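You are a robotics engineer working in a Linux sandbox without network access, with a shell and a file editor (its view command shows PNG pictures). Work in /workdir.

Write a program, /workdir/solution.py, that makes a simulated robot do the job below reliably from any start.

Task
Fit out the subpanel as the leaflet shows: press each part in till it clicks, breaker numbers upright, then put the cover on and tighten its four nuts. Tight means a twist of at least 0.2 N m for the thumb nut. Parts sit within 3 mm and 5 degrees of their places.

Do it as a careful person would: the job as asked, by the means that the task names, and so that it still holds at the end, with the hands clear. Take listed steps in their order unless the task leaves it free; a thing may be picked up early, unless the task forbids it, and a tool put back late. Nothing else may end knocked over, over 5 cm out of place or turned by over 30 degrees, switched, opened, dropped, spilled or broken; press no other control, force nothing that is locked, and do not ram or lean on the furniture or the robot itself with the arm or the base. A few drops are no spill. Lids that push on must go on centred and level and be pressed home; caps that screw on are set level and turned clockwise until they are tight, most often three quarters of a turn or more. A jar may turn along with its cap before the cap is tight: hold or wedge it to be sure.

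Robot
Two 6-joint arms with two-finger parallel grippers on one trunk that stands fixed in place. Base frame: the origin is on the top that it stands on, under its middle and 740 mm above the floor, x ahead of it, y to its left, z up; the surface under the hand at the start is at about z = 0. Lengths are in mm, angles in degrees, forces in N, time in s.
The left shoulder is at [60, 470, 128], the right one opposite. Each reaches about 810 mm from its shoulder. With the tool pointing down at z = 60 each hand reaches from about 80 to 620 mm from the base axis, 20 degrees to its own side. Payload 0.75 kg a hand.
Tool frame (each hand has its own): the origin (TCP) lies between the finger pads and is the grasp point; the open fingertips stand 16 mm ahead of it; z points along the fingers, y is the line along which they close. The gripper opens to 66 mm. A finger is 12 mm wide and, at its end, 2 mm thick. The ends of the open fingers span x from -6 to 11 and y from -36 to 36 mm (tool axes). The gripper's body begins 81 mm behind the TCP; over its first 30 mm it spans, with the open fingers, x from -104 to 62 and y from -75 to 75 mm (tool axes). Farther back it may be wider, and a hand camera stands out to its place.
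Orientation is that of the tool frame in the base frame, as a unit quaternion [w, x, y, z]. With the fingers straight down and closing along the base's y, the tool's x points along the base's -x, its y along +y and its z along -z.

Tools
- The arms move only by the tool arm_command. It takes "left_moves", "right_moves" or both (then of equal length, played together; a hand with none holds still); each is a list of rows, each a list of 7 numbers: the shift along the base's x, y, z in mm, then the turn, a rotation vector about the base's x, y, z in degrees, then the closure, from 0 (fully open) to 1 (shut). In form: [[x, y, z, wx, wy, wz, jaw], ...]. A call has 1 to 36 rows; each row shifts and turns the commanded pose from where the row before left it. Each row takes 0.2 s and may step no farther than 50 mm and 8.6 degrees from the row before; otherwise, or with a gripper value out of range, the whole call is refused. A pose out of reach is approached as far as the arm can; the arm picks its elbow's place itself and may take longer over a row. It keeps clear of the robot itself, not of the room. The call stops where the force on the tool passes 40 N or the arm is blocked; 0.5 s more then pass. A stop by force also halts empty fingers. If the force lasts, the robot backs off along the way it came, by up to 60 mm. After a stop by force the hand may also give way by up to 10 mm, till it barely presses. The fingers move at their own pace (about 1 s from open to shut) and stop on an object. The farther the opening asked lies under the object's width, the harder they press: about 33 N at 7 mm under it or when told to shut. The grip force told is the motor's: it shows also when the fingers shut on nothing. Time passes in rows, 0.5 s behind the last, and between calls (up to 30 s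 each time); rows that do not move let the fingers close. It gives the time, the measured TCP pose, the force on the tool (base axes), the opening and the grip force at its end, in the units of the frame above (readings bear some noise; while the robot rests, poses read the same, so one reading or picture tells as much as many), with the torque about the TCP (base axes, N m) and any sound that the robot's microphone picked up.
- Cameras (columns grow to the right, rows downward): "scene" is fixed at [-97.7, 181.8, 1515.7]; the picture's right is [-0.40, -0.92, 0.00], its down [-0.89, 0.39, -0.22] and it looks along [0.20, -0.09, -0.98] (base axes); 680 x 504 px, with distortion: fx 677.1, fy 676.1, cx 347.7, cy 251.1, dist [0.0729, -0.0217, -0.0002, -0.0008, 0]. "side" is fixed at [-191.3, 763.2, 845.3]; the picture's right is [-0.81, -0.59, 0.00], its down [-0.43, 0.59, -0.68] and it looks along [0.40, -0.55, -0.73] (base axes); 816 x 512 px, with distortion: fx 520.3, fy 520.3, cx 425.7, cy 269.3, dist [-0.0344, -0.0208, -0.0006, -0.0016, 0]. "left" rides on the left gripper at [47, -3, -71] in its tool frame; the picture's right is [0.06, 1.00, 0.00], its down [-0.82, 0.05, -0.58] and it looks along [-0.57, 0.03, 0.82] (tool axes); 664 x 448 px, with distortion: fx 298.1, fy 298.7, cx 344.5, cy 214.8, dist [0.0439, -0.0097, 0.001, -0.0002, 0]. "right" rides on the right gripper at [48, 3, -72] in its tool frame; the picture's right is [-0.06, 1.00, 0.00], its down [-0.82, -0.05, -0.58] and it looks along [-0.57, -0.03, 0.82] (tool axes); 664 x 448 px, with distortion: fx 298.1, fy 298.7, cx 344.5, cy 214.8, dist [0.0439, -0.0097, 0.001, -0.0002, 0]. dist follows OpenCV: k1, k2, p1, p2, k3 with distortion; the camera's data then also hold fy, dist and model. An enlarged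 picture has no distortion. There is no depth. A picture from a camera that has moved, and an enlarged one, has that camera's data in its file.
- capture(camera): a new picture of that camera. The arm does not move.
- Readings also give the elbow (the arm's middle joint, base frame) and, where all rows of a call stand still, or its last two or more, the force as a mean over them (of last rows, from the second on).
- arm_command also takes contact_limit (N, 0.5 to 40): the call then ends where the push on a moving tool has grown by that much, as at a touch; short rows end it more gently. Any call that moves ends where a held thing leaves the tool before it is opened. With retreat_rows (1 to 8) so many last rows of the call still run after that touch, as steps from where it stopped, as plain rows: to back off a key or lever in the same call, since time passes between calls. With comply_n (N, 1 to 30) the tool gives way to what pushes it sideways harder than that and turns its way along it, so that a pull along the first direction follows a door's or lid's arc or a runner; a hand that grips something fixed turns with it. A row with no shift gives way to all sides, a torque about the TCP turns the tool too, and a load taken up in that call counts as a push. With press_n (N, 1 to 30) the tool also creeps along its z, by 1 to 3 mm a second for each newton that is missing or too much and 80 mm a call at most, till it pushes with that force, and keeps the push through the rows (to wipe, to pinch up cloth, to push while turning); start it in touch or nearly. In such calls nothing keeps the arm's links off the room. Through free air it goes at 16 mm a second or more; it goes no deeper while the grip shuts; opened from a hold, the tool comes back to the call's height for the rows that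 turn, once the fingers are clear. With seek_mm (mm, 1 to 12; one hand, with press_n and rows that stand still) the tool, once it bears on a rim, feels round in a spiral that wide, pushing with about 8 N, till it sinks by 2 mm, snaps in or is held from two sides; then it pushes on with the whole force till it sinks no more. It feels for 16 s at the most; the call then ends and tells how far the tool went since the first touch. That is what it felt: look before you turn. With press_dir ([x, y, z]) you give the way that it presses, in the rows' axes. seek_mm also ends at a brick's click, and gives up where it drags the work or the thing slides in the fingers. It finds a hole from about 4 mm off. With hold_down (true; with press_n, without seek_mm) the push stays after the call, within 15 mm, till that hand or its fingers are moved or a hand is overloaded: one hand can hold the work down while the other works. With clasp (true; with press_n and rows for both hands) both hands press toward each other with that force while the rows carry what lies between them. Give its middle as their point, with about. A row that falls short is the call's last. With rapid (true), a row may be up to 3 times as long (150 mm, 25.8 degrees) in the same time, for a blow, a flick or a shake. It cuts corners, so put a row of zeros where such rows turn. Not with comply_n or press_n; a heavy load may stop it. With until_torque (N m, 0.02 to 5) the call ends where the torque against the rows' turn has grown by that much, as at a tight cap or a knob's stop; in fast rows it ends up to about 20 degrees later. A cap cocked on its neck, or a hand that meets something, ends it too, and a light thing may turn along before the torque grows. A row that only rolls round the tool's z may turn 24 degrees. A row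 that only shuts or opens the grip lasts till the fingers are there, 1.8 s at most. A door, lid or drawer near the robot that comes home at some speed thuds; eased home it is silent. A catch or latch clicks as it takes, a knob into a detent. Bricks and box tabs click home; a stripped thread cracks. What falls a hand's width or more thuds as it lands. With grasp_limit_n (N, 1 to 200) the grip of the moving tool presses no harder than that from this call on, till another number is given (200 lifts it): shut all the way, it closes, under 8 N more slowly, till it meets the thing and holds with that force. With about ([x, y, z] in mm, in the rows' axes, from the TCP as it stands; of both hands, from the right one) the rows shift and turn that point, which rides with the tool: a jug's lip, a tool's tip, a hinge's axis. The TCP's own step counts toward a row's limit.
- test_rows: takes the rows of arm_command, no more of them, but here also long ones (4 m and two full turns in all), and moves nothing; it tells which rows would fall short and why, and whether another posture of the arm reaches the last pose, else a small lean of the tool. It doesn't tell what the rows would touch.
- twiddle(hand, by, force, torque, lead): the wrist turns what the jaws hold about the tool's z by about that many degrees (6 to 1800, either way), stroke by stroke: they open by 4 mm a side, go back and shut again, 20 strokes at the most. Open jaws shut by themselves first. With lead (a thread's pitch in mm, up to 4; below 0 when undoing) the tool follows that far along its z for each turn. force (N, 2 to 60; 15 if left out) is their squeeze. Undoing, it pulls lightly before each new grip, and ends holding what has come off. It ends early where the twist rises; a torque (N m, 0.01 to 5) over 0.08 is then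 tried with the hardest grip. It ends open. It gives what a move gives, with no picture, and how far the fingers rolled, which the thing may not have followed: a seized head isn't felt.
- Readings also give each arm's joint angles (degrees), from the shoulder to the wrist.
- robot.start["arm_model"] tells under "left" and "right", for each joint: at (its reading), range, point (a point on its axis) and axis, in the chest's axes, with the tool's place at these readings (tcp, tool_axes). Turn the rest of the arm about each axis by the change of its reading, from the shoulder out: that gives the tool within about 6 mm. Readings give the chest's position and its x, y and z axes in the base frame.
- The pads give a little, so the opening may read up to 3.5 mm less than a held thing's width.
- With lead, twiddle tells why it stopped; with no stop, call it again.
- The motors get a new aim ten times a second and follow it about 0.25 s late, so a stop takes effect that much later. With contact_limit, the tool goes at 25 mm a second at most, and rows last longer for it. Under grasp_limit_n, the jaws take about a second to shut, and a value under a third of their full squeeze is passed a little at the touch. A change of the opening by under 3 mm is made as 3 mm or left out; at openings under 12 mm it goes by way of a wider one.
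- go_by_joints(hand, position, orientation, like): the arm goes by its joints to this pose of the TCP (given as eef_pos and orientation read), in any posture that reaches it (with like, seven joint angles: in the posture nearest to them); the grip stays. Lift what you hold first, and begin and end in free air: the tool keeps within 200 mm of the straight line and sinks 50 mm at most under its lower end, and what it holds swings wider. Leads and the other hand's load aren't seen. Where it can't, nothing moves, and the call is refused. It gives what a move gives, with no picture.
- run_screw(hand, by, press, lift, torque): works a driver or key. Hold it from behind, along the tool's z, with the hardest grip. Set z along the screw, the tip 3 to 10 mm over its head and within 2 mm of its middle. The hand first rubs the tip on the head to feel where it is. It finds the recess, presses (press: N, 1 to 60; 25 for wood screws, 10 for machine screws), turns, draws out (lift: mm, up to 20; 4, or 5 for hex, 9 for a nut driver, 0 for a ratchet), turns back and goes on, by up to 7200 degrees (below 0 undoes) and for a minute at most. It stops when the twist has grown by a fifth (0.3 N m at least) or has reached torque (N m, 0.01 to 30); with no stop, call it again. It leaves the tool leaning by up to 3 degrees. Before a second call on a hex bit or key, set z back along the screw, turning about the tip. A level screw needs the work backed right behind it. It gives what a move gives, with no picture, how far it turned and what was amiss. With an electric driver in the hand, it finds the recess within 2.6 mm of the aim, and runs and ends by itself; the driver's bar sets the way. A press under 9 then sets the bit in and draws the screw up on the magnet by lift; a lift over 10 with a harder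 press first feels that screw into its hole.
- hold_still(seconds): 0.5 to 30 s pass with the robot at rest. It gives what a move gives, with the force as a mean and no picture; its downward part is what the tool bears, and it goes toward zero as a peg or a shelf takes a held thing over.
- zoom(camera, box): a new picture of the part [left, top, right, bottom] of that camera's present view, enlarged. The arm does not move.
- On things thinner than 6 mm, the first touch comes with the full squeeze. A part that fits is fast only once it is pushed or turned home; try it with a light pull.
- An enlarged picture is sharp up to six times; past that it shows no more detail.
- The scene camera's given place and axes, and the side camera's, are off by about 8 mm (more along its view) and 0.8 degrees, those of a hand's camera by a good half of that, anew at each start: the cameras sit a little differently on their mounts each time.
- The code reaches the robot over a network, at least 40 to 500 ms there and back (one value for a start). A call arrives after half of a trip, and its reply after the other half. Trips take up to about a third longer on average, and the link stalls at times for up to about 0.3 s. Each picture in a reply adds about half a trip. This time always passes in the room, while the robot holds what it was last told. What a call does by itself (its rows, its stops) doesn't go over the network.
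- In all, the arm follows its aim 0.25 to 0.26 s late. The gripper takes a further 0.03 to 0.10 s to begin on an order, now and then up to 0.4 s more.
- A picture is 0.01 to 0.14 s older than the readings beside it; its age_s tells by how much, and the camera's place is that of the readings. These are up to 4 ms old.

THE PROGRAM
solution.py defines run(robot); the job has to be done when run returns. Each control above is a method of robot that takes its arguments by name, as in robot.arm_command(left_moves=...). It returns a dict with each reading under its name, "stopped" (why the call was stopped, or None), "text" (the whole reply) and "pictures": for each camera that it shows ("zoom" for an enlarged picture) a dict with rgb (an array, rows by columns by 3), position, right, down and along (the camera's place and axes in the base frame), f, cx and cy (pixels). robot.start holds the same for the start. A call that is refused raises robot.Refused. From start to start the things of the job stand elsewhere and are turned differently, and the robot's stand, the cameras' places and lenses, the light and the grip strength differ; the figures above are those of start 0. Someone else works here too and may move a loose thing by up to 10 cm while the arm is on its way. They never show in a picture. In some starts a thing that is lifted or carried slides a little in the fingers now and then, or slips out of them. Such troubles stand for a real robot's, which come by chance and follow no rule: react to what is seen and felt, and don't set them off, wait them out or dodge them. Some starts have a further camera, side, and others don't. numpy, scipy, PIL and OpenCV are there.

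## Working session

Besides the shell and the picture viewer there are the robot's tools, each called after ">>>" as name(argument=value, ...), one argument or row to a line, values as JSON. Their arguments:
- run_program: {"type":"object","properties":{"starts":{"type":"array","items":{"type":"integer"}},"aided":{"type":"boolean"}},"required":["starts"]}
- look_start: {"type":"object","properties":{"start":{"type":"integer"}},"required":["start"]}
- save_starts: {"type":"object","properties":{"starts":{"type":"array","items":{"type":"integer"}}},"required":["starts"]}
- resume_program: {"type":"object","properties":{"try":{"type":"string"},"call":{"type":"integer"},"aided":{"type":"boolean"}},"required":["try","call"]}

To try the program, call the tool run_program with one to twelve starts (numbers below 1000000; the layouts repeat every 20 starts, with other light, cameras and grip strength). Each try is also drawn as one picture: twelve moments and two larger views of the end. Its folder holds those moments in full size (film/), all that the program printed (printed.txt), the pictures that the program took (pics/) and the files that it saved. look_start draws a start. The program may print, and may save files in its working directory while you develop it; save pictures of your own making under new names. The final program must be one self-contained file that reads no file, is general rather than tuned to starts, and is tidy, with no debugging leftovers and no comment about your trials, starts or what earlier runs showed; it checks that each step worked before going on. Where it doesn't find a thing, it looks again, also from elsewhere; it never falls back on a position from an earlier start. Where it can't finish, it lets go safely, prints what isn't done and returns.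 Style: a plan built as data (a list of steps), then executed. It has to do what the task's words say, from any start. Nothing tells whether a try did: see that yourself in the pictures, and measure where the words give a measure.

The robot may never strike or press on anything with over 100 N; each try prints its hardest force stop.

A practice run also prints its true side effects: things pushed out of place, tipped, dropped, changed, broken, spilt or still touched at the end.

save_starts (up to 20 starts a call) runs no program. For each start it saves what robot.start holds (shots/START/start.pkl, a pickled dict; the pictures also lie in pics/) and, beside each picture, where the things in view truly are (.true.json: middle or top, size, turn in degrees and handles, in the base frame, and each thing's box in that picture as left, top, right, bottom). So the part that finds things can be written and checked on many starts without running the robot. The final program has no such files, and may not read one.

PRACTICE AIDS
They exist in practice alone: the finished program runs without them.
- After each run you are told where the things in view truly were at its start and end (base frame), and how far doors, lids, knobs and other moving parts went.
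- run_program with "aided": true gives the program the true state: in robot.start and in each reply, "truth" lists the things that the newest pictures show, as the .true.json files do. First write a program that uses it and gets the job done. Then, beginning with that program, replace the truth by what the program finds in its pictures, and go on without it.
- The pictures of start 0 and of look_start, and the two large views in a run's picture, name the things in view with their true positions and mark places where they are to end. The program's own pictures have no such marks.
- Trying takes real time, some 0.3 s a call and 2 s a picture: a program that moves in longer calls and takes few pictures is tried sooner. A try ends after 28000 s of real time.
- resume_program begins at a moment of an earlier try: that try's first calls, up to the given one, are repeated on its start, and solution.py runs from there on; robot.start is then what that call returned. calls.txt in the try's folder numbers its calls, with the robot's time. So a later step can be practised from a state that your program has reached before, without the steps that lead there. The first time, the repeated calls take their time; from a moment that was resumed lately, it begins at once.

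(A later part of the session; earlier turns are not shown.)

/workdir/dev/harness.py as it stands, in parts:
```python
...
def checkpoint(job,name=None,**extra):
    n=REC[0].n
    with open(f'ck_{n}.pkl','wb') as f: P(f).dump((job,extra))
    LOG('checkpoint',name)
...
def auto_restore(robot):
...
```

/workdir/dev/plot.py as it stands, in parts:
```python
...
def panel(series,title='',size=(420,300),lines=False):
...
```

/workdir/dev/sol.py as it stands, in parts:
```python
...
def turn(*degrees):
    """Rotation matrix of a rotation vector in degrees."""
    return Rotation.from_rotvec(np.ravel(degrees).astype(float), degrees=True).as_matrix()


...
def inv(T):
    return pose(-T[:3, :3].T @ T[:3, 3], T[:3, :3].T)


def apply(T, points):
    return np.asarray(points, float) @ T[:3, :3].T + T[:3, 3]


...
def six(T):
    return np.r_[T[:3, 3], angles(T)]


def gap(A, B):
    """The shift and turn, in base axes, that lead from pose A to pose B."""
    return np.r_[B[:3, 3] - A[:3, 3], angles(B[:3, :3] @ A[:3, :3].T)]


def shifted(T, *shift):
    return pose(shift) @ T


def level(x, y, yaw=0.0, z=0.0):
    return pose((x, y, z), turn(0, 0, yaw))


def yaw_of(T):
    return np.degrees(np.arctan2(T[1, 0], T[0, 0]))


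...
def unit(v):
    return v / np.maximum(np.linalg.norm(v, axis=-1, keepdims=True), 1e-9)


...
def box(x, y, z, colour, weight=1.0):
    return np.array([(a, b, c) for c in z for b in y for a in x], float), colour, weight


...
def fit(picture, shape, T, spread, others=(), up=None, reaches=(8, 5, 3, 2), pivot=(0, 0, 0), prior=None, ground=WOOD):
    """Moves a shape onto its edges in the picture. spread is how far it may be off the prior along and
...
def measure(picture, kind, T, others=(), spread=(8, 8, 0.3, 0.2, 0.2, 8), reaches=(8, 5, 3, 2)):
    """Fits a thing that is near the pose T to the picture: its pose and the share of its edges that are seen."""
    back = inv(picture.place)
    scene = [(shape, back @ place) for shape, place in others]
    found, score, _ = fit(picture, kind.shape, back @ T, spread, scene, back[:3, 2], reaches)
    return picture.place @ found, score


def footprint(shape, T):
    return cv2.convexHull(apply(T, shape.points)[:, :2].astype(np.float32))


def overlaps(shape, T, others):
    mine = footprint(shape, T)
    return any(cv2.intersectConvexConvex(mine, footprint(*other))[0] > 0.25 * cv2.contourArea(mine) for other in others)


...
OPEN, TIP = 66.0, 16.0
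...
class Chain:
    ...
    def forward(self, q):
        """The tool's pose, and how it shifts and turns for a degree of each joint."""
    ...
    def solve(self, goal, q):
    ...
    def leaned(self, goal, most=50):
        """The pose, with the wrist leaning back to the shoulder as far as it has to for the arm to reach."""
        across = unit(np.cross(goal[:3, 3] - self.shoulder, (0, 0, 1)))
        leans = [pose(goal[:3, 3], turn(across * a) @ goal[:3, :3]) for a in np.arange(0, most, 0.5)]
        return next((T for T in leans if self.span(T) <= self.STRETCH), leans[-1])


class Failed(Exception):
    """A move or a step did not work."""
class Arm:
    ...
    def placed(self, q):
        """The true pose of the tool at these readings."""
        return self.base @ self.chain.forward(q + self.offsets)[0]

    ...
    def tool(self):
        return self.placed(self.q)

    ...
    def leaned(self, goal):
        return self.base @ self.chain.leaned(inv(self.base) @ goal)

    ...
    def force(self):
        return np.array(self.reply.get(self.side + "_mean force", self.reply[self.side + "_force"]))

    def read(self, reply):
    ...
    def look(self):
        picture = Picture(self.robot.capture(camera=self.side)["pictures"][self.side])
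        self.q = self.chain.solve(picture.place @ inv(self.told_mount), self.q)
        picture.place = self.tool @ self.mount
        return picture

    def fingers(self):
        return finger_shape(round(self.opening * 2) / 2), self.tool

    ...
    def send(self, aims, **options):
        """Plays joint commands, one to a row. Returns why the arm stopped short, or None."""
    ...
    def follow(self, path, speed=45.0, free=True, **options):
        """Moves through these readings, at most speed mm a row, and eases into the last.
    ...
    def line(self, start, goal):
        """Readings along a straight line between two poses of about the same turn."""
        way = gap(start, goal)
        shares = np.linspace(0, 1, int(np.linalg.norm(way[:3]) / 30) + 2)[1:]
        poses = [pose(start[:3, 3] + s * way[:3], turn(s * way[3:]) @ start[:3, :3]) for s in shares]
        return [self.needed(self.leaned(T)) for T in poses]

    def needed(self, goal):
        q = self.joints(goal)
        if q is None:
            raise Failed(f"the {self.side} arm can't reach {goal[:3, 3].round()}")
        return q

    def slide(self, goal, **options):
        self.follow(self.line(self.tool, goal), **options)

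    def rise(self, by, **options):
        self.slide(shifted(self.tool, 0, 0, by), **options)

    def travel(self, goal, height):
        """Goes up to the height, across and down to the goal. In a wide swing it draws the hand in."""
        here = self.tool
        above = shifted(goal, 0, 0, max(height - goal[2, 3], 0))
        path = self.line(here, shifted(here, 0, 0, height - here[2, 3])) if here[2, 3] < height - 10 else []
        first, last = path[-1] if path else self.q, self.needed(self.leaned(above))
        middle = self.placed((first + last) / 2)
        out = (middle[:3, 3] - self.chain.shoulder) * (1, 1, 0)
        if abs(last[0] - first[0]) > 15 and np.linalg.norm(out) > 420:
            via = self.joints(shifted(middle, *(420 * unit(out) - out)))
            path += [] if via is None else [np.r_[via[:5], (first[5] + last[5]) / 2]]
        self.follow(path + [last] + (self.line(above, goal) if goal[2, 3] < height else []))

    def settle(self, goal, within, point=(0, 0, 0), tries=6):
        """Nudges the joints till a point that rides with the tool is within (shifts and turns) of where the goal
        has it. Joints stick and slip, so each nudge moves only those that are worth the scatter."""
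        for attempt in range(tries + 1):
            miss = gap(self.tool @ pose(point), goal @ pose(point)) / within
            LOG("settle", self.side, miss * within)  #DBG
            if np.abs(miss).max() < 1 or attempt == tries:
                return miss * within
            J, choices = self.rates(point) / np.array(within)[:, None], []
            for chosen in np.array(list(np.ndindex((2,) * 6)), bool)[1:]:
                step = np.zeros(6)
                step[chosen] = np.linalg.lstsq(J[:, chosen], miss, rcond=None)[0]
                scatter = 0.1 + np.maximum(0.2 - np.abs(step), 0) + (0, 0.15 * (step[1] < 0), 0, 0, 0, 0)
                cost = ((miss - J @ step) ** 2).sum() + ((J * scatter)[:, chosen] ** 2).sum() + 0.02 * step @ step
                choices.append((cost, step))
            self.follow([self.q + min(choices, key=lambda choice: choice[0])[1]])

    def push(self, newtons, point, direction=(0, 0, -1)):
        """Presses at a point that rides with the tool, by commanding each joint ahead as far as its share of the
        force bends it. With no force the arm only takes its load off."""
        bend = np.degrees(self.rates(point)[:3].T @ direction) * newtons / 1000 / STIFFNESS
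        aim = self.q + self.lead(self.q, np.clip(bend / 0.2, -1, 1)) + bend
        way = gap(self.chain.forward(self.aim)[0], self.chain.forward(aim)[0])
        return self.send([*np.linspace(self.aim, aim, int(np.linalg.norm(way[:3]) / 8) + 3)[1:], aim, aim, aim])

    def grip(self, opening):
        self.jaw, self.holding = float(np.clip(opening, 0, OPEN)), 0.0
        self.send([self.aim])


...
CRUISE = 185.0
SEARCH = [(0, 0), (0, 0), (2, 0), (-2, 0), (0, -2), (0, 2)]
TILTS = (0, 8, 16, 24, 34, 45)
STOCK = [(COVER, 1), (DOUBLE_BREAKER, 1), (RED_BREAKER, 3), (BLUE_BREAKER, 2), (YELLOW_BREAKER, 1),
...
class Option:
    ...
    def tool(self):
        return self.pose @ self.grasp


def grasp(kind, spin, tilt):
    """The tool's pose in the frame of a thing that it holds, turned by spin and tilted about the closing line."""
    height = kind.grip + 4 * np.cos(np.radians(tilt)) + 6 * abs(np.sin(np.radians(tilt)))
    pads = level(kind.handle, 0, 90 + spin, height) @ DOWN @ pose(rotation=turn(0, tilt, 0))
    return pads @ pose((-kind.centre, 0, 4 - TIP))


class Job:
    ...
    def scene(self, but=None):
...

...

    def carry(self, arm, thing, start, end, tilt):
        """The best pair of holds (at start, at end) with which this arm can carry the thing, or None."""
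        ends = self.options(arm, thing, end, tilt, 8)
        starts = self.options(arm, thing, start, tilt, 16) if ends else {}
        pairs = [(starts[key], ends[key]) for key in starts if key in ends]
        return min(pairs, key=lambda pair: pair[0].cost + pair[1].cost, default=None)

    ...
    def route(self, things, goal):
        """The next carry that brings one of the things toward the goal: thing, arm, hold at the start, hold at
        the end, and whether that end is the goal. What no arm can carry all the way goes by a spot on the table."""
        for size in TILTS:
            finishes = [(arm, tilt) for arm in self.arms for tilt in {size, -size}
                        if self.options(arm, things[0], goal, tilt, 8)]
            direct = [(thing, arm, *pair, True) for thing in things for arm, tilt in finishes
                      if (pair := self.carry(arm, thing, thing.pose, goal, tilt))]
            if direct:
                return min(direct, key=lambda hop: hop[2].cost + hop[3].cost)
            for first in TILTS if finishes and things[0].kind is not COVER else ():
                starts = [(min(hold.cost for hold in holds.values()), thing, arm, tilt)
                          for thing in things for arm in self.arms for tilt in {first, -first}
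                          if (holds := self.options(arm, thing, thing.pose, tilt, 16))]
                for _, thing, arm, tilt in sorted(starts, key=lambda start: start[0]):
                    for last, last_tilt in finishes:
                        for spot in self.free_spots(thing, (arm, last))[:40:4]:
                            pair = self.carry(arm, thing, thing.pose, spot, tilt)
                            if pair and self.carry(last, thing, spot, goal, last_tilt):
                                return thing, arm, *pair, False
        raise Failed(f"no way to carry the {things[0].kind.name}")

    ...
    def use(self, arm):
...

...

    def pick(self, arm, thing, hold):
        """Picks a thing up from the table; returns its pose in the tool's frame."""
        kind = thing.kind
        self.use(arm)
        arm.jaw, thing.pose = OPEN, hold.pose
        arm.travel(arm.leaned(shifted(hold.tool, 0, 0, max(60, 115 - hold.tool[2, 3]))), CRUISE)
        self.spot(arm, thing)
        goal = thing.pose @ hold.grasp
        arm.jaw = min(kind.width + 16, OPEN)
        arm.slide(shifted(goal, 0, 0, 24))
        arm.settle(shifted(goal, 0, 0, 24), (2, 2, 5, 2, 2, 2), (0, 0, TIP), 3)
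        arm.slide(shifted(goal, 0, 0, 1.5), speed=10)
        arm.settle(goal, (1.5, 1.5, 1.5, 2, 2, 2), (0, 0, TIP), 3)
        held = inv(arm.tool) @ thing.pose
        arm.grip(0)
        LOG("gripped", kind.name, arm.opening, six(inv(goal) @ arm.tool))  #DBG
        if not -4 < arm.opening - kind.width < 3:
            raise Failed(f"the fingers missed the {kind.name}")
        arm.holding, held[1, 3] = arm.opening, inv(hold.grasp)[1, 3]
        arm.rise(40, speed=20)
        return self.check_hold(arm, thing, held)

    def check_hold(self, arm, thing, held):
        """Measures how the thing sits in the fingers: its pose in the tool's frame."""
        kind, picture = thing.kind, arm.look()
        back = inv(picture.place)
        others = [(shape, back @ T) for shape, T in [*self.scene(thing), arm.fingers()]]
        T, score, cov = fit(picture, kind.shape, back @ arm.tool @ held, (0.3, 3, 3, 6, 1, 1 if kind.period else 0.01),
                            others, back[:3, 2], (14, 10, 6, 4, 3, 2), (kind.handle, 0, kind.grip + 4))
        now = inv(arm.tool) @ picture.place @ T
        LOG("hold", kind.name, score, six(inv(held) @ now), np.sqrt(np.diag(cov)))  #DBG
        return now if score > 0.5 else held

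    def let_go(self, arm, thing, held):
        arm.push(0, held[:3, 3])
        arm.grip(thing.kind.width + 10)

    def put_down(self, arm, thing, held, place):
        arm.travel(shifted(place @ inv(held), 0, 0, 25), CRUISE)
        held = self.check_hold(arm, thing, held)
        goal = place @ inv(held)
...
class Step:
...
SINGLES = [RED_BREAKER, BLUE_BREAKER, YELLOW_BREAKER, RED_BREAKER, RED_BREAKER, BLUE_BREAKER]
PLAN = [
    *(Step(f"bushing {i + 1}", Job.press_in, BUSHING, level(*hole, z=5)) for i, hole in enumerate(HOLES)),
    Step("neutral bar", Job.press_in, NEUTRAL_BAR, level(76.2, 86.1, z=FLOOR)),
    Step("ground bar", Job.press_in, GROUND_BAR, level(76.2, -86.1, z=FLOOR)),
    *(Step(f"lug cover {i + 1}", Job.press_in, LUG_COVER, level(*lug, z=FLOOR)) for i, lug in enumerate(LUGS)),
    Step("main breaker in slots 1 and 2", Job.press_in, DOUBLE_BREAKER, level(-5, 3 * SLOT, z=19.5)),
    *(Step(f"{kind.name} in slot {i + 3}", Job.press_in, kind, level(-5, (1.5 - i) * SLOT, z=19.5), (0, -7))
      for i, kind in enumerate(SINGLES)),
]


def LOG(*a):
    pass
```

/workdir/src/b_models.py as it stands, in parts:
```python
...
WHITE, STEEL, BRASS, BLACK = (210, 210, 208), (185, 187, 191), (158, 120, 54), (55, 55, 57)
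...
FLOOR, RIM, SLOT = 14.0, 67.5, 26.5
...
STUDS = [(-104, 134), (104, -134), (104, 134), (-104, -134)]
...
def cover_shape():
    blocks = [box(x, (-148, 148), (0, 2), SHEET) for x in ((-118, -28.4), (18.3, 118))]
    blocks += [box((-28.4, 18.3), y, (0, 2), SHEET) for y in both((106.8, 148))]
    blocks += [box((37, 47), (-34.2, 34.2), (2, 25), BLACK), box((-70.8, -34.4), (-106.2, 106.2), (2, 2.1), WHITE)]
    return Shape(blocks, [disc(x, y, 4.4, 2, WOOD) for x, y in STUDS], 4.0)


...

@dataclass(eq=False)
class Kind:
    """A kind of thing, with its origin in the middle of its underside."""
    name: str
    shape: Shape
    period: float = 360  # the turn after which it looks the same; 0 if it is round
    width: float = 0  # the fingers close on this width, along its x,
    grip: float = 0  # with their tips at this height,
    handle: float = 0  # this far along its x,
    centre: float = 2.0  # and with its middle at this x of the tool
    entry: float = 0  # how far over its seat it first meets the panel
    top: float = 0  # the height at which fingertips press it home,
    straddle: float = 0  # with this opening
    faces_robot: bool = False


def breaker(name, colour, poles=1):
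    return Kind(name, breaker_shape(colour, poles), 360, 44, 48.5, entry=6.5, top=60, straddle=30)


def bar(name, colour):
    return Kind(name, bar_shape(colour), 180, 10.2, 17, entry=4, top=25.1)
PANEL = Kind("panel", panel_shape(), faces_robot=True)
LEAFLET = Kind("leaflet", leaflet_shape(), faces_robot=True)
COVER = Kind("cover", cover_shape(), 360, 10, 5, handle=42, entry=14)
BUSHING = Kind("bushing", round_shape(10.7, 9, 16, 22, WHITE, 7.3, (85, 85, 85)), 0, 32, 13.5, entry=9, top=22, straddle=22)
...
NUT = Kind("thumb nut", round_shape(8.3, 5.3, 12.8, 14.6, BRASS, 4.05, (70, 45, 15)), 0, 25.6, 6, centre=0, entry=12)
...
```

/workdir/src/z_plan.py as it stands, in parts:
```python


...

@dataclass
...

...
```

View /workdir/dev/o.png

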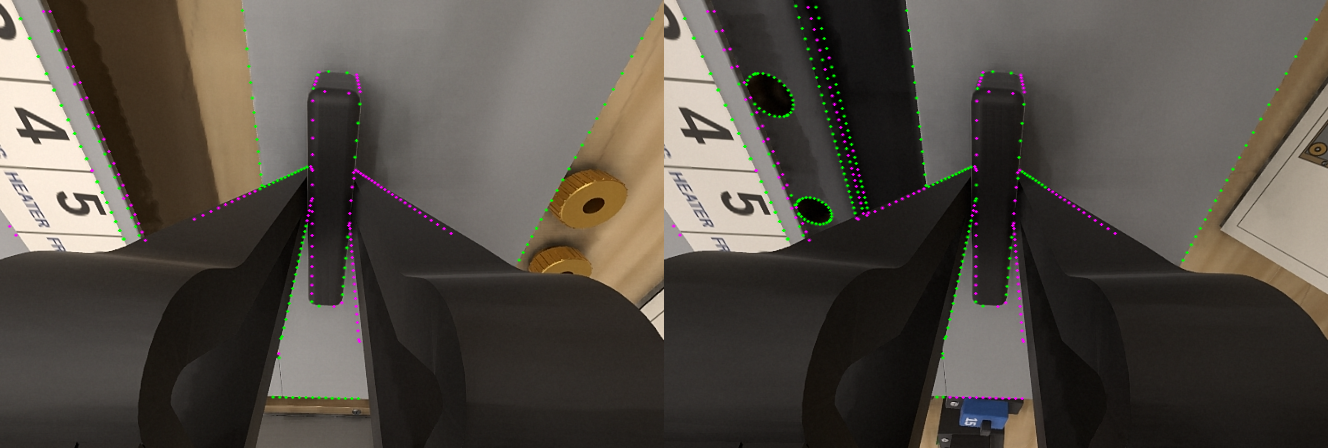

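```bash
cd /workdir && python - <<'E'
p='src/e_job.py'; s=open(p).read()
s=s.replace('''def grasp(kind, spin, tilt):''','''@dataclass
class Load:
    """A thing in a hand: its pose in the tool's frame, and how far off the camera's fit of that pose lies."""
    arm: Arm
    thing: Thing
    held: np.ndarray
    bias: np.ndarray = field(default_factory=lambda: np.eye(4))

    @property
    def pose(self):
        return self.arm.tool @ self.held

    @property
    def point(self):
        return self.held[:3, 3]

    def tool_for(self, place, *shift):
        return shifted(place @ inv(self.held), *(shift or (0, 0, 0)))


def grasp(kind, spin, tilt):''')
s=s.replace('def carry(self, arm, thing, start, end, tilt)','def holds(self, arm, thing, start, end, tilt)').replace('self.carry(','self.holds(')
s=s.replace('SEARCH = [(0, 0), (0, 0), (2, 0), (-2, 0), (0, -2), (0, 2)]','SEARCH = [(0, 0), (0, 0), (0, -1.5), (0, 1.5), (1.5, 0), (-1.5, 0), (0, 0), (-1.5, -1.5), (1.5, 1.5), (1.5, -1.5), (-1.5, 1.5)]')
a=s.index('    def pick(self, arm, thing, hold):')
s=s[:a]+'''    def pick(self, arm, thing, hold):
        """Takes hold of a thing on the table."""
        kind = thing.kind
        self.use(arm)
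        arm.jaw, thing.pose = OPEN, hold.pose
        arm.travel(arm.leaned(shifted(hold.tool, 0, 0, max(60, 115 - hold.tool[2, 3]))), CRUISE)
        self.spot(arm, thing)
        goal = thing.pose @ hold.grasp
        arm.jaw = min(kind.width + 16, OPEN)
        arm.slide(shifted(goal, 0, 0, 24))
        arm.settle(shifted(goal, 0, 0, 24), (2, 2, 5, 2, 2, 2), (0, 0, TIP), 3)
        arm.slide(shifted(goal, 0, 0, 1), speed=10)
        arm.settle(goal, (1.5, 1.5, 1.5, 2, 2, 2), (0, 0, TIP), 3)
        arm.grip(0)
        LOG("gripped", kind.name, arm.opening, six(inv(goal) @ arm.tool))  #DBG
        if not -4 < arm.opening - kind.width < 3:
            raise Failed(f"the fingers missed the {kind.name}")
        arm.holding = arm.opening
        load, picture = Load(arm, thing, inv(arm.tool) @ thing.pose), arm.look()
        load.held[1, 3] = inv(hold.grasp)[1, 3]
        before = load.held  #DBG
        standing, score = self.fit_load(load, picture, (0.3, 1.5, 0.05, 0.05, 0.05, 1))
        load.held = standing if score > 0.4 else load.held
        loose, score = self.fit_load(load, picture, LOOSE)
        load.bias = inv(load.held) @ loose if score > 0.4 else load.bias
        LOG("standing", score, six(inv(before) @ load.held), six(load.bias))  #DBG
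        return load

    def fit_load(self, load, picture, spread):
        arm, kind, back = load.arm, load.thing.kind, inv(picture.place)
        others = [(shape, back @ T) for shape, T in [*self.scene(load.thing), arm.fingers()]]
        spread = (*spread[:5], spread[5] if kind.period else 0.01)
        T, score, _ = fit(picture, kind.shape, back @ load.pose @ load.bias, spread, others, back[:3, 2],
                          (14, 10, 6, 4, 3, 2), (kind.handle, 0, kind.grip + 4))
        return inv(arm.tool) @ picture.place @ T, score

    def check_load(self, load):
        """Looks whether the thing has slid in the fingers."""
        seen, score = self.fit_load(load, load.arm.look(), LOOSE)
        held, points = seen @ inv(load.bias), load.thing.kind.shape.points
        moved = np.linalg.norm(apply(held, points) - apply(load.held, points), axis=1).max()
        LOG("hold", load.thing.kind.name, score, moved, six(inv(load.held) @ held))  #DBG
        if score > 0.45 and moved > 1.2:
            load.held = held

    def carry(self, load, place, height):
        """Lifts a load just clear of what is in its way and takes it, unhurried, to this height over the place."""
        arm, kind, start = load.arm, load.thing.kind, load.pose
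        way, top = gap(start, place), max(height + place[2, 3], start[2, 3] + 15)
        stations = [pose(start[:3, 3] + s * way[:3], turn(s * way[3:]) @ start[:3, :3]) for s in (0, 0.5, 1)]
        swept = cv2.convexHull(np.vstack([footprint(kind.shape, T) for T in stations]))
        for shape, T in self.scene(load.thing):
            if shape is not LEAFLET.shape and apart(swept, footprint(shape, T)) < (15 if kind is COVER else 28):
                top = max(top, apply(T, shape.points)[:, 2].max() + (10 if shape is PANEL.shape else 14))
        goal = load.tool_for(place, 0, 0, height)
        arm.travel(goal, top + max(arm.tool[2, 3] - start[2, 3], goal[2, 3] - height - place[2, 3]), 25, True)
        self.check_load(load)

    def put_down(self, load, place):
        arm, thing = load.arm, load.thing
        self.carry(load, place, 20)
        arm.slide(load.tool_for(place, 0, 0, 7), speed=10)
        arm.slide(load.tool_for(place, 0, 0, -2), speed=5, free=False)
        LOG("put", six(load.pose), arm.force)  #DBG
        thing.pose = level(*load.pose[:2, 3], yaw_of(load.pose))
        arm.push(0, load.point)
        arm.grip(thing.kind.width + 10)
        arm.rise(45, speed=20)

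    def fetch(self, kind, seat):
        """Takes a thing of the kind into a hand that reaches the seat; returns it and the pose that it is to have."""
        things = [thing for thing in self.things if thing.kind is kind and not thing.fitted]
        if not things:
            raise Failed(f"no {kind.name} in sight")
        for _ in range(3):
            thing, arm, start, end, last = self.route(things, seat)
            LOG("route", kind.name, arm.side, last, "tilt", np.degrees(np.arccos(-0.99999 * start.tool[2, 2])), start.cost, end.cost, six(start.pose)[[0, 1, 5]], six(end.pose)[[0, 1, 5]])  #DBG
            load = self.pick(arm, thing, start)
            if last:
                return load, end.pose
            self.put_down(load, end.pose)
            things = [thing]
        raise Failed(f"the {kind.name} can't be brought to its place")

    # -------- fitting

    def lower_in(self, load, seat, beside=(0, 0)):
        """Lowers a load into its seat, coming down at the offset beside. If it sits on a rim, tries round about."""
        arm, kind = load.arm, load.thing.kind
        within = (0.8, 0.8, 3, 0.6, 0.6, 0.25) if kind is COVER else (0.8, 0.8, 3, 1.2, 1.2, 0.8 if kind.period else 5)
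        self.carry(load, shifted(seat, *beside, 0), kind.entry + 20)
        if any(beside):
            arm.slide(load.tool_for(seat, *beside, kind.entry + 11), speed=10)
        for offset in SEARCH:
            arm.slide(load.tool_for(seat, *offset, kind.entry + 6), speed=8)
            arm.settle(load.tool_for(seat, *offset, kind.entry + 5), within, load.point, 4)
            arm.slide(load.tool_for(seat, *offset, kind.entry - 3), speed=4, free=False)
            height = load.pose[2, 3] - seat[2, 3]
            for newtons in (4, 6, 8, 8, 8, 8):
                arm.push(newtons, load.point)
                before, height = height, load.pose[2, 3] - seat[2, 3]
                LOG("lower", newtons, gap(seat, load.pose), arm.force)  #DBG
                if height < 1.5 or before - height < 0.5 and newtons == 8:
                    break
            if height < max(2, 0.4 * kind.entry):
                return
            arm.push(0, load.point)
            arm.rise(kind.entry + 14 - height, speed=8)
            self.check_load(load)
        raise Failed(f"the {kind.name} does not go into its place")

    def press(self, arm, point, forces, clicks):
        """Presses harder and harder till there is a new click, or the hand slides down the thing."""
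        start, gain = arm.tool[2, 3], 1.0
        for newtons in forces:
            if arm.clicks > clicks or arm.tool[2, 3] < start - 4.5:
                break
            stopped = arm.push(gain * newtons, point)
            LOG("press", newtons, gain, arm.tool[2, 3] - start, arm.force, arm.clicks > clicks)  #DBG
            if stopped:
                break
            gain = np.clip(gain * newtons / max(arm.force[2], 1), 0.75, 1.15)
        arm.push(0, point)
        return arm.clicks > clicks

    def press_in(self, step):
        load, seat = self.fetch(step.kind, self.panel.pose @ step.seat)
        arm, thing, kind, clicks = load.arm, load.thing, step.kind, load.arm.clicks
        self.lower_in(load, seat, step.beside)
        thing.pose, thing.fitted = seat, True
        clicked = self.press(arm, load.point, (19, 28, 36), clicks)
        arm.grip(kind.width + 10)
        tips = pose((3.5, 0, TIP))
        on_top = pose(seat[:3, 3] + (0, 0, kind.top), arm.tool[:3, :3]) @ inv(tips)
        for _ in range(3):
            if clicked:
                break
            arm.slide(shifted(on_top, 0, 0, 16), speed=15)
            arm.grip(kind.straddle)
            arm.slide(shifted(on_top, 0, 0, 7), speed=8)
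            arm.settle(shifted(on_top, 0, 0, 6), (1.3, 1.3, 3, 3, 3, 5), tips[:3, 3], 3)
            arm.slide(shifted(on_top, 0, 0, -3), speed=4, free=False)
            clicked = self.press(arm, tips[:3, 3], (20, 30, 37, 46), clicks)
        arm.rise(45, speed=15)
        if not clicked:
            raise Failed(f"the {kind.name} did not click")

    def lay_on(self, step):
        load, seat = self.fetch(step.kind, self.panel.pose @ step.seat)
        self.lower_in(load, seat)
        load.thing.pose, load.thing.fitted = seat, True
        load.arm.push(0, load.point)
        load.arm.grip(step.kind.width + 12)
        load.arm.rise(45, speed=15)
'''
s=s.replace('TILTS = (0','LOOSE = (0.3, 3, 3, 6, 1, 1)\nTILTS = (0')
open(p,'w').write(s)

p='src/d_arm.py'; s=open(p).read()
a=s.index('    def travel(self, goal, height):'); b=s.index('    def settle(')
s=s[:a]+'''    def travel(self, goal, height, speed=45.0, straight=False):
        """Goes up to the height, across and down to the goal. In a wide swing it draws the hand in."""
        here = self.tool
        above = shifted(goal, 0, 0, max(height - goal[2, 3], 0))
        path = self.line(here, shifted(here, 0, 0, height - here[2, 3])) if here[2, 3] < height - 3 else []
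        first, last = path[-1] if path else self.q, self.needed(self.leaned(above))
        ends = np.array([self.placed(first)[:3, 3], self.placed(last)[:3, 3]])
        for share in np.linspace(0, 1, int(np.linalg.norm(ends[1] - ends[0]) / 50) + 2)[1:-1]:
            q = first + share * (last - first)
            T = self.placed(q)
            spot = ends[0] + share * (ends[1] - ends[0])
            out = (spot - self.chain.shoulder) * (1, 1, 0)
            if not straight:
                spot = T[:3, 3] - unit(out) * np.clip(np.linalg.norm(out) - 400, 0, 2 * abs(last[0] - first[0])) \\
                    * np.sin(np.pi * share)
            path.append(self.chain.solve(inv(self.base) @ self.leaned(pose(spot, T[:3, :3])), q + self.offsets) - self.offsets)
        self.follow(path + [last] + (self.line(above, goal) if goal[2, 3] < height else []), speed)

'''+s[b:]
open(p,'w').write(s)

p='src/c_find.py'; s=open(p).read()
s=s.replace('''def overlaps(''','''def apart(one, other):
    """The gap between two footprints; 0 if they meet."""
    if cv2.intersectConvexConvex(one, other)[0] > 0:
        return 0.0
    return -max(cv2.pointPolygonTest(a, tuple(map(float, point)), True)
                for a, b in ((one, other), (other, one)) for point in b[:, 0])


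def overlaps(''')
open(p,'w').write(s)
p='src/b_models.py'; s=open(p).read()
s=s.replace('box((37, 47), (-34.2, 34.2), (2, 25), BLACK)','box((36.3, 47.7), (-34.5, 34.5), (2, 24.5), BLACK, 0.5)').replace('cover_shape(), 360, 10, 5, handle=42, entry=14','cover_shape(), 360, 12, 5, handle=42, entry=14.5')
open(p,'w').write(s)
p='src/z_plan.py'; s=open(p).read()
s=s.replace('''enumerate(SINGLES)),
''','''enumerate(SINGLES)),
    Step("cover", Job.lay_on, COVER, level(0, 0, z=RIM)),
''')
open(p,'w').write(s)
E
python src/build.py
cat > solution.py <<'E'
import sys; sys.path.insert(0,'/workdir/dev')
from harness import *
from sol import *
from harness import LOG
from dbg import overlay
def run(robot):
    job,x=auto_restore(robot)
    PLAN[14].action(job,PLAN[14]); checkpoint(job,'nuts',step=15)
    load,seat=job.fetch(NUT,job.panel.pose@level(*STUDS[0],z=RIM+2)); arm=load.arm
    job.carry(load,seat,32)
    def at(): return gap(seat,load.pose)
    for d in ((0,0),(2,0),(0,-2),(-3,0),(0,0)):
        arm.slide(load.tool_for(seat,*d,18),speed=8); arm.settle(load.tool_for(seat,*d,17),(.8,.8,2.5,1,1,5),load.point,4); a=at()
        arm.slide(load.tool_for(seat,*d,9),speed=4,free=False); b=at(); out=[]
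        for F in (3,5,7):
            arm.push(F,load.point); out+=[at()[:3],np.round(arm.force[2])]
        LOG('T',d,'hover',a[:3],'down',b,*out)
        arm.push(0,load.point)
        if d==(0,0) and out and x.get('again'): break
        x['again']=1
        arm.rise(26-at()[2],speed=6)
    job.check_load(load)
    checkpoint(job,'nut on',load=load,seat=seat)
    for k in range(4):
        r=job.robot.twiddle(hand=arm.side,by=360,lead=1.5,torque=.3,force=20); arm.read(r); LOG('tw',at(),arm.opening,r['time_s'],r[arm.side+'_moment'])
        arm.look()
E
```

```text
(no output)
```

>>> resume_program(
  try="018_start0",
  call=49,
)

```text
start 0: the program ran to its end; ended at 348 s after 77 calls; force stops 0; side effects: none; picture: runs/020_start0/film.png
truly, at the start (base frame, mm): panel cover middle [297.0, 490.0, 13.0], turned -90.0 degrees; cable bushing middle [503.0, -80.0, 11.0], turned -121.0 degrees; cable bushing middle [361.0, -99.0, 11.0], turned -86.0 degrees; cable bushing middle [444.0, -204.0, 11.0], turned -82.0 degrees; neutral bar middle [180.0, -375.0, 13.0], turned 20.0 degrees; ground bar middle [294.0, -378.0, 13.0], turned -28.0 degrees; lug cover middle [497.0, -261.0, 12.0], turned -84.0 degrees; lug cover middle [439.0, -294.0, 12.0], turned -85.0 degrees; double breaker middle [318.0, -277.0, 35.0], turned -88.0 degrees; red breaker middle [94.0, -226.0, 35.0], turned -56.0 degrees; blue breaker middle [331.0, -182.0, 35.0], turned -100.0 degrees; yellow breaker middle [154.0, -110.0, 35.0], turned -84.0 degrees; red breaker middle [209.0, -271.0, 35.0], turned -71.0 degrees; red breaker middle [195.0, -182.0, 35.0], turned -119.0 degrees; blue breaker middle [282.0, -114.0, 35.0], turned -90.0 degrees; thumb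 nut middle [459.0, 332.0, 8.0], turned -85.0 degrees
truly, at the end (base frame, mm): panel cover middle [290.0, 101.0, 81.0], turned -90.0 degrees; cable bushing middle [503.0, -80.0, 11.0], turned -121.0 degrees; cable bushing middle [361.0, -99.0, 11.0], turned -86.0 degrees; cable bushing middle [444.0, -204.0, 11.0], turned -82.0 degrees; neutral bar middle [180.0, -375.0, 13.0], turned 20.0 degrees; ground bar middle [294.0, -378.0, 13.0], turned -28.0 degrees; lug cover middle [497.0, -261.0, 12.0], turned -84.0 degrees; lug cover middle [439.0, -294.0, 12.0], turned -85.0 degrees; double breaker middle [318.0, -277.0, 35.0], turned -88.0 degrees; red breaker middle [94.0, -226.0, 35.0], turned -56.0 degrees; blue breaker middle [331.0, -182.0, 35.0], turned -100.0 degrees; yellow breaker middle [154.0, -110.0, 35.0], turned -84.0 degrees; red breaker middle [209.0, -271.0, 35.0], turned -71.0 degrees; red breaker middle [195.0, -182.0, 35.0], turned -119.0 degrees; blue breaker middle [282.0, -114.0, 35.0], turned -90.0 degrees; thumb nut middle [459.0, 332.0, 8.0], turned -85.0 degrees
```

```bash
cd /workdir; grep -hv 'settle' runs/020*/log.txt | cut -c1-400; ls runs/020*/pics/*.png
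```

```text
#49 restored /workdir/runs/018_start0/ck_49.pkl 0.6
#49 route cover left True tilt 0.26 0.91 0.09 [295.92 489.25   0.25] [288.39  99.55  -0.04]
#51 spot cover 0.92 0.9 [-0.78  0.23  0.19 -0.03  0.27 -0.04]
#54 gripped cover 11.6 [ 0.06 -0.7   0.7  -0.12 -0.12 -0.34]
#55 standing 0.7 [ 0.43  0.92 -0.    0.01 -0.   -0.13] [-0.01 -1.6  -0.32 -0.03  0.54  0.08]
#57 hold cover 0.69 1.85 [ 0.04 -0.68 -0.29  0.12 -0.42  0.16]
#64 lower 4 [ 0.72  1.6   6.31  0.52  0.1  -0.07] [-0.16  0.21 -2.05]
#65 lower 6 [ 0.91  1.57  1.61  0.64  0.08 -0.1 ] [ 0.51 -1.21  0.09]
#66 lower 8 [ 0.91  1.67  1.43  0.66  0.1  -0.09] [-2.31  2.37  9.69]
#69 checkpoint nuts
#69 route thumb nut left True tilt 0.26 0.0 1.8 [546.01 526.06 -85.65] [ 184.48  233.62 -150.04]
#71 spot thumb nut 0.82 0.9 [-1.01 -0.67  0.08 -0.    0.    0.3 ]
#74 gripped thumb nut 23.4 [ 0.09 -1.2   1.21  0.28  0.15 -0.2 ]
#75 standing 0.62 [-0.5   0.59 -0.01 -0.   -0.    0.  ] [ 0.08  0.67 -0.93  0.69 -0.41  0.  ]
#77 hold thumb nut 0.75 1.46 [ 0.02 -0.72  0.67 -3.29 -0.26 -0.03]
#86 T (0, 0) hover [ 0.31 -0.76 16.31] down [ 1.3  -2.62 13.92 -0.46 -0.21  0.15] [ 1.47 -3.   13.65] 6.0 [ 1.46 -2.98 13.6 ] 10.0 [ 1.45 -3.01 13.62] 11.0
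#93 T (2, 0) hover [ 2.07  0.24 17.49] down [ 2.32 -0.49 12.89 -0.17 -0.01  0.1 ] [ 1.88 -0.56 12.51] 3.0 [ 0.94 -0.65 10.32] 2.0 [ 0.92 -0.64 10.22] 9.0
#102 T (0, -2) hover [ 0.03 -1.54 15.62] down [ 1.22 -0.87 10.35  0.26 -0.33  0.2 ] [ 1.13 -0.88 10.39] 8.0 [ 1.13 -0.87 10.3 ] 10.0 [ 1.11 -0.89 10.39] 10.0
#109 T (-3, 0) hover [-2.33  0.11 17.71] down [-2.04 -1.3  14.42 -0.41 -0.19 -0.03] [-2.03 -1.53 14.41] 8.0 [-2.02 -1.55 14.42] 9.0 [-1.99 -1.58 14.4 ] 11.0
#116 T (0, 0) hover [ 0.41 -0.05 18.4 ] down [ 1.01 -0.7  10.58 -0.28 -0.23  0.01] [ 1.03 -0.69 10.58] 7.0 [ 1.   -0.7  10.58] 8.0 [ 1.01 -0.73 10.47] 12.0
#118 hold thumb nut 0.85 1.88 [ 0.15 -1.85  0.02 -1.74  0.02 -0.01]
#118 checkpoint nut on
#119 >> twiddle None ['fingers rolled: 360.0', 'strokes: 4']
#119 tw [-0.95  2.15  7.49  1.07  0.69  1.38] 37.7 260.1 [0.01, -0.06, 0.0]
#121 >> twiddle None ['fingers rolled: 360.0', 'strokes: 4']
#121 tw [-0.54  1.36  5.6   0.73  0.61  1.98] 37.7 289.2 [0.02, 0.0, -0.03]
#123 >> twiddle None ['fingers rolled: 360.0', 'strokes: 4']
#123 tw [0.08 1.33 3.51 0.56 0.59 3.6 ] 37.7 318.4 [-0.01, 0.03, -0.01]
#125 >> twiddle None ['fingers rolled: 360.0', 'strokes: 4']
#125 tw [0.39 0.87 2.68 0.21 0.65 5.14] 37.7 347.6 [-0.02, 0.01, 0.02]
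runs/020_start0/pics/065_left.png
runs/020_start0/pics/070_left.png
runs/020_start0/pics/073_left.png
runs/020_start0/pics/090_left.png
runs/020_start0/pics/094_left.png
runs/020_start0/pics/097_left.png
runs/020_start0/pics/144_left.png
runs/020_start0/pics/147_left.png
runs/020_start0/pics/150_left.png
runs/020_start0/pics/153_left.png
runs/020_start0/pics/156_left.png
```

```bash
cd /workdir/runs/020_start0/pics && python -c "
import cv2,numpy as np
ims=[cv2.imread(f'{n}_left.png')[60:330,170:520] for n in ('094','144','147','150','153','156')]
cv2.imwrite('/workdir/dev/o.png',cv2.resize(np.vstack([np.hstack(ims[:3]),np.hstack(ims[3:])]),None,fx=1.3,fy=1.3,interpolation=cv2.INTER_CUBIC))"
```

```text
(no output)
```

View /workdir/dev/o.png

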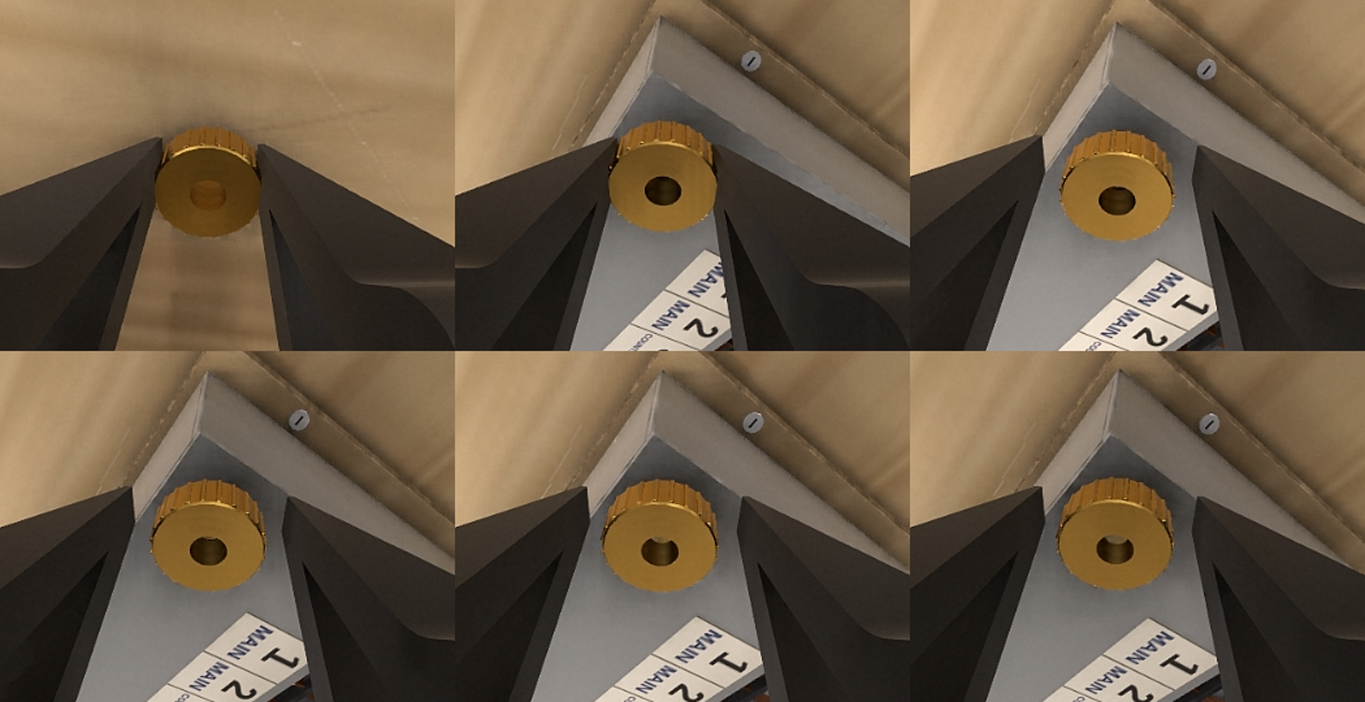

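```bash
cd /workdir
cat > solution.py <<'E'
import sys; sys.path.insert(0,'/workdir/dev')
from harness import *
from sol import *
from harness import LOG
def run(robot):
    job,x=auto_restore(robot); load,seat=x['load'],x['seat']; arm=load.arm; nut=load.thing
    def at(): return gap(seat,load.pose)
    def roll(to,step=23.5,**o):
        n=int(np.ceil(abs(to-arm.aim[5])/step)); a=arm.aim.copy(); a[5]=to
        return arm.send(list(np.linspace(arm.aim,a,n+1)[1:]),**o)
    def height():
        T,s=measure(arm.look(),NUT,shifted(seat,0,0,h),[*job.scene(nut),arm.fingers()],(.4,.4,3,.1,.1,.01),(8,5,3,2)); return T[2,3]-seat[2,3],s,T[:2,3]-seat[:2,3]
    LOG(arm.q,arm.chain.range,arm.chain.forward(arm.q)[1][:,5]); h=10
    LOG('h',height())
    roll(140); LOG('first',at(),arm.q,arm.reply['left_moment'],height())
    arm.push(3,load.point,(0,0,1)); LOG('pull',at(),arm.force); arm.push(6,load.point,(0,0,1)); LOG('pull',at(),arm.force); arm.push(0,load.point)
    for k in range(14):
        arm.grip(36); roll(-140); h,s,d=height()
        if at()[2]>h+1: arm.settle(load.tool_for(seat@level(0,0,yaw_of(inv(seat)@load.pose)),0,0,max(h-1,0)),(1.5,1.5,1.5,2,2,9),load.point,2)
        arm.grip(0); t0=arm.reply['time_s']
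        st=roll(140,until_torque=.15) if h>1.5 else None
        LOG('stroke',k,'h',h,s,d,'hand',at(),arm.opening,arm.q[5],arm.reply['left_moment'],arm.force,arm.reply['time_s']-t0)
        if st or h<=1.5: break
    checkpoint(job,'nut low',load=load,seat=seat)
    for k in range(3):
        if k: arm.grip(36); roll(-140); LOG(height()); arm.grip(0)
        for j in range(28):
            if arm.aim[5]>135: break
            a=arm.aim.copy(); arm.send([a+[0,0,0,0,0,d] for d in (4,8,10,10,10,10)]); LOG('slow',arm.q[5],(arm.aim-arm.q)[5],arm.reply['left_moment'][2],arm.opening,at()[:3])
E
```

```text
(no output)
```

>>> resume_program(
  try="020_start0",
  call=118,
)

```text
start 0: the program crashed; ended at 235 s after 2 calls; force stops 0; side effects: none; picture: runs/021_start0/film.png
truly, at the start (base frame, mm): panel cover middle [297.0, 490.0, 13.0], turned -90.0 degrees; cable bushing middle [503.0, -80.0, 11.0], turned -121.0 degrees; cable bushing middle [361.0, -99.0, 11.0], turned -86.0 degrees; cable bushing middle [444.0, -204.0, 11.0], turned -82.0 degrees; neutral bar middle [180.0, -375.0, 13.0], turned 20.0 degrees; ground bar middle [294.0, -378.0, 13.0], turned -28.0 degrees; lug cover middle [497.0, -261.0, 12.0], turned -84.0 degrees; lug cover middle [439.0, -294.0, 12.0], turned -85.0 degrees; double breaker middle [318.0, -277.0, 35.0], turned -88.0 degrees; red breaker middle [94.0, -226.0, 35.0], turned -56.0 degrees; blue breaker middle [331.0, -182.0, 35.0], turned -100.0 degrees; yellow breaker middle [154.0, -110.0, 35.0], turned -84.0 degrees; red breaker middle [209.0, -271.0, 35.0], turned -71.0 degrees; red breaker middle [195.0, -182.0, 35.0], turned -119.0 degrees; blue breaker middle [282.0, -114.0, 35.0], turned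 -90.0 degrees; thumb nut middle [459.0, 332.0, 8.0], turned -85.0 degrees
truly, at the end (base frame, mm): panel cover middle [290.0, 101.0, 81.0], turned -90.0 degrees; cable bushing middle [503.0, -80.0, 11.0], turned -121.0 degrees; cable bushing middle [361.0, -99.0, 11.0], turned -86.0 degrees; cable bushing middle [444.0, -204.0, 11.0], turned -82.0 degrees; neutral bar middle [180.0, -375.0, 13.0], turned 20.0 degrees; ground bar middle [294.0, -378.0, 13.0], turned -28.0 degrees; lug cover middle [497.0, -261.0, 12.0], turned -84.0 degrees; lug cover middle [439.0, -294.0, 12.0], turned -85.0 degrees; double breaker middle [318.0, -277.0, 35.0], turned -88.0 degrees; red breaker middle [94.0, -226.0, 35.0], turned -56.0 degrees; blue breaker middle [331.0, -182.0, 35.0], turned -100.0 degrees; yellow breaker middle [154.0, -110.0, 35.0], turned -84.0 degrees; red breaker middle [209.0, -271.0, 35.0], turned -71.0 degrees; red breaker middle [195.0, -182.0, 35.0], turned -119.0 degrees; blue breaker middle [282.0, -114.0, 35.0], turned -90.0 degrees; thumb nut middle [459.0, 332.0, 8.0], turned -85.0 degrees
Traceback (most recent call last):
  File "solution.py", line 15, in run
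    roll(140); LOG('first',at(),arm.q,arm.reply['left_moment'],height())
    ~~~~^^^^^
  File "solution.py", line 10, in roll
    return arm.send(list(np.linspace(arm.aim,a,n+1)[1:]),**o)
           ~~~~~~~~^^^^^^^^^^^^^^^^^^^^^^^^^^^^^^^^^^^^^^^^^^
  File "/workdir/dev/sol.py", line 751, in send
    raise Failed(f"the {self.side} hand lost what it held")
sol.Failed: the left hand lost what it held
```

```bash
cd /workdir; grep -hv 'settle' runs/021*/log.txt | cut -c1-250 | head -90
```

```text
#118 restored /workdir/runs/020_start0/ck_118.pkl 0.71
#118 [ 63.02 -13.52 130.33  -2.09  59.65   1.8 ] [[-175.  175.]
 [-104.   70.]
 [   2.  178.]
 [-175.  175.]
 [-105.  126.]
 [-175.  175.]] [ 0.    0.    0.   -0.06  0.04  1.  ]
#119 h (np.float64(9.14735239422204), np.float64(0.8187056813729492), array([0.04, 0.29]))
#120 >> arm_command stopped in row 6 (left hand): the held thing left the tool; the commanded pose is now the measured one ['stopped in row 6 (left hand): the held thing left the tool; the commanded pose is now the measured one']
```

```bash
cd /workdir && python - <<'E'
import pickle,numpy as np
f=open('runs/021_start0/replies.pkl','rb')
while True:
    try:n,k,a,r=pickle.load(f)
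    except EOFError: break
    if k=='arm_command': print(np.round(a['left_moves'],2)); print(r['text'])
E
python -c "
import cv2
im=cv2.imread('/workdir/runs/021_start0/film.png'); cv2.imwrite('/workdir/dev/o.png',im[600:])"
```

```text
[[ 4.00e-02  3.00e-02  0.00e+00 -1.54e+00  1.30e+00  2.29e+01  1.00e+00]
 [ 2.00e-02  5.00e-02 -0.00e+00 -1.54e+00  1.30e+00  2.29e+01  1.00e+00]
 [ 0.00e+00  5.00e-02 -0.00e+00 -1.54e+00  1.30e+00  2.29e+01  1.00e+00]
 [-2.00e-02  5.00e-02 -0.00e+00 -1.54e+00  1.30e+00  2.29e+01  1.00e+00]
 [-4.00e-02  3.00e-02 -0.00e+00 -1.54e+00  1.30e+00  2.29e+01  1.00e+00]
 [-5.00e-02  2.00e-02 -0.00e+00 -1.54e+00  1.30e+00  2.29e+01  1.00e+00]]
time_s: 234.7
left_eef_pos: [174.2, 222.6, 101.4]
left_orientation: [-0.005, -0.58, 0.814, -0.04]
left_force: [-0.7, 0.2, 0.9]
left_moment: [-0.02, 0.0, 0.05]
left_grip_width: 0.0
left_grip_force: 25.8
left_joint angles: [65.5, -13.5, 0.0, 129.9, -0.3, 59.0, 136.6]
left_elbow: [55.0, 481.1, 434.0]
right_eef_pos: [330.1, -498.8, 282.2]
right_orientation: [0.011, -0.012, 1.0, 0.006]
right_force: [0.0, -0.1, -0.6]
right_moment: [-0.06, -0.01, 0.02]
right_grip_width: 66.0
right_grip_force: 0.1
right_joint angles: [-6.8, -16.5, 0.0, 97.1, 0.9, 98.3, -8.0]
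right_elbow: [31.9, -467.0, 433.2]
left joints allow a turn about the tool's z of: [310.0, -30.0]
chest position: [-0.2, 0.1, 128.2]
chest axes: [[1.0, 0.0, 0.0], [0.0, 1.0, 0.0], [0.0, 0.0, 1.0]]
stopped in row 6 (left hand): the held thing left the tool; the commanded pose is now the measured one
```

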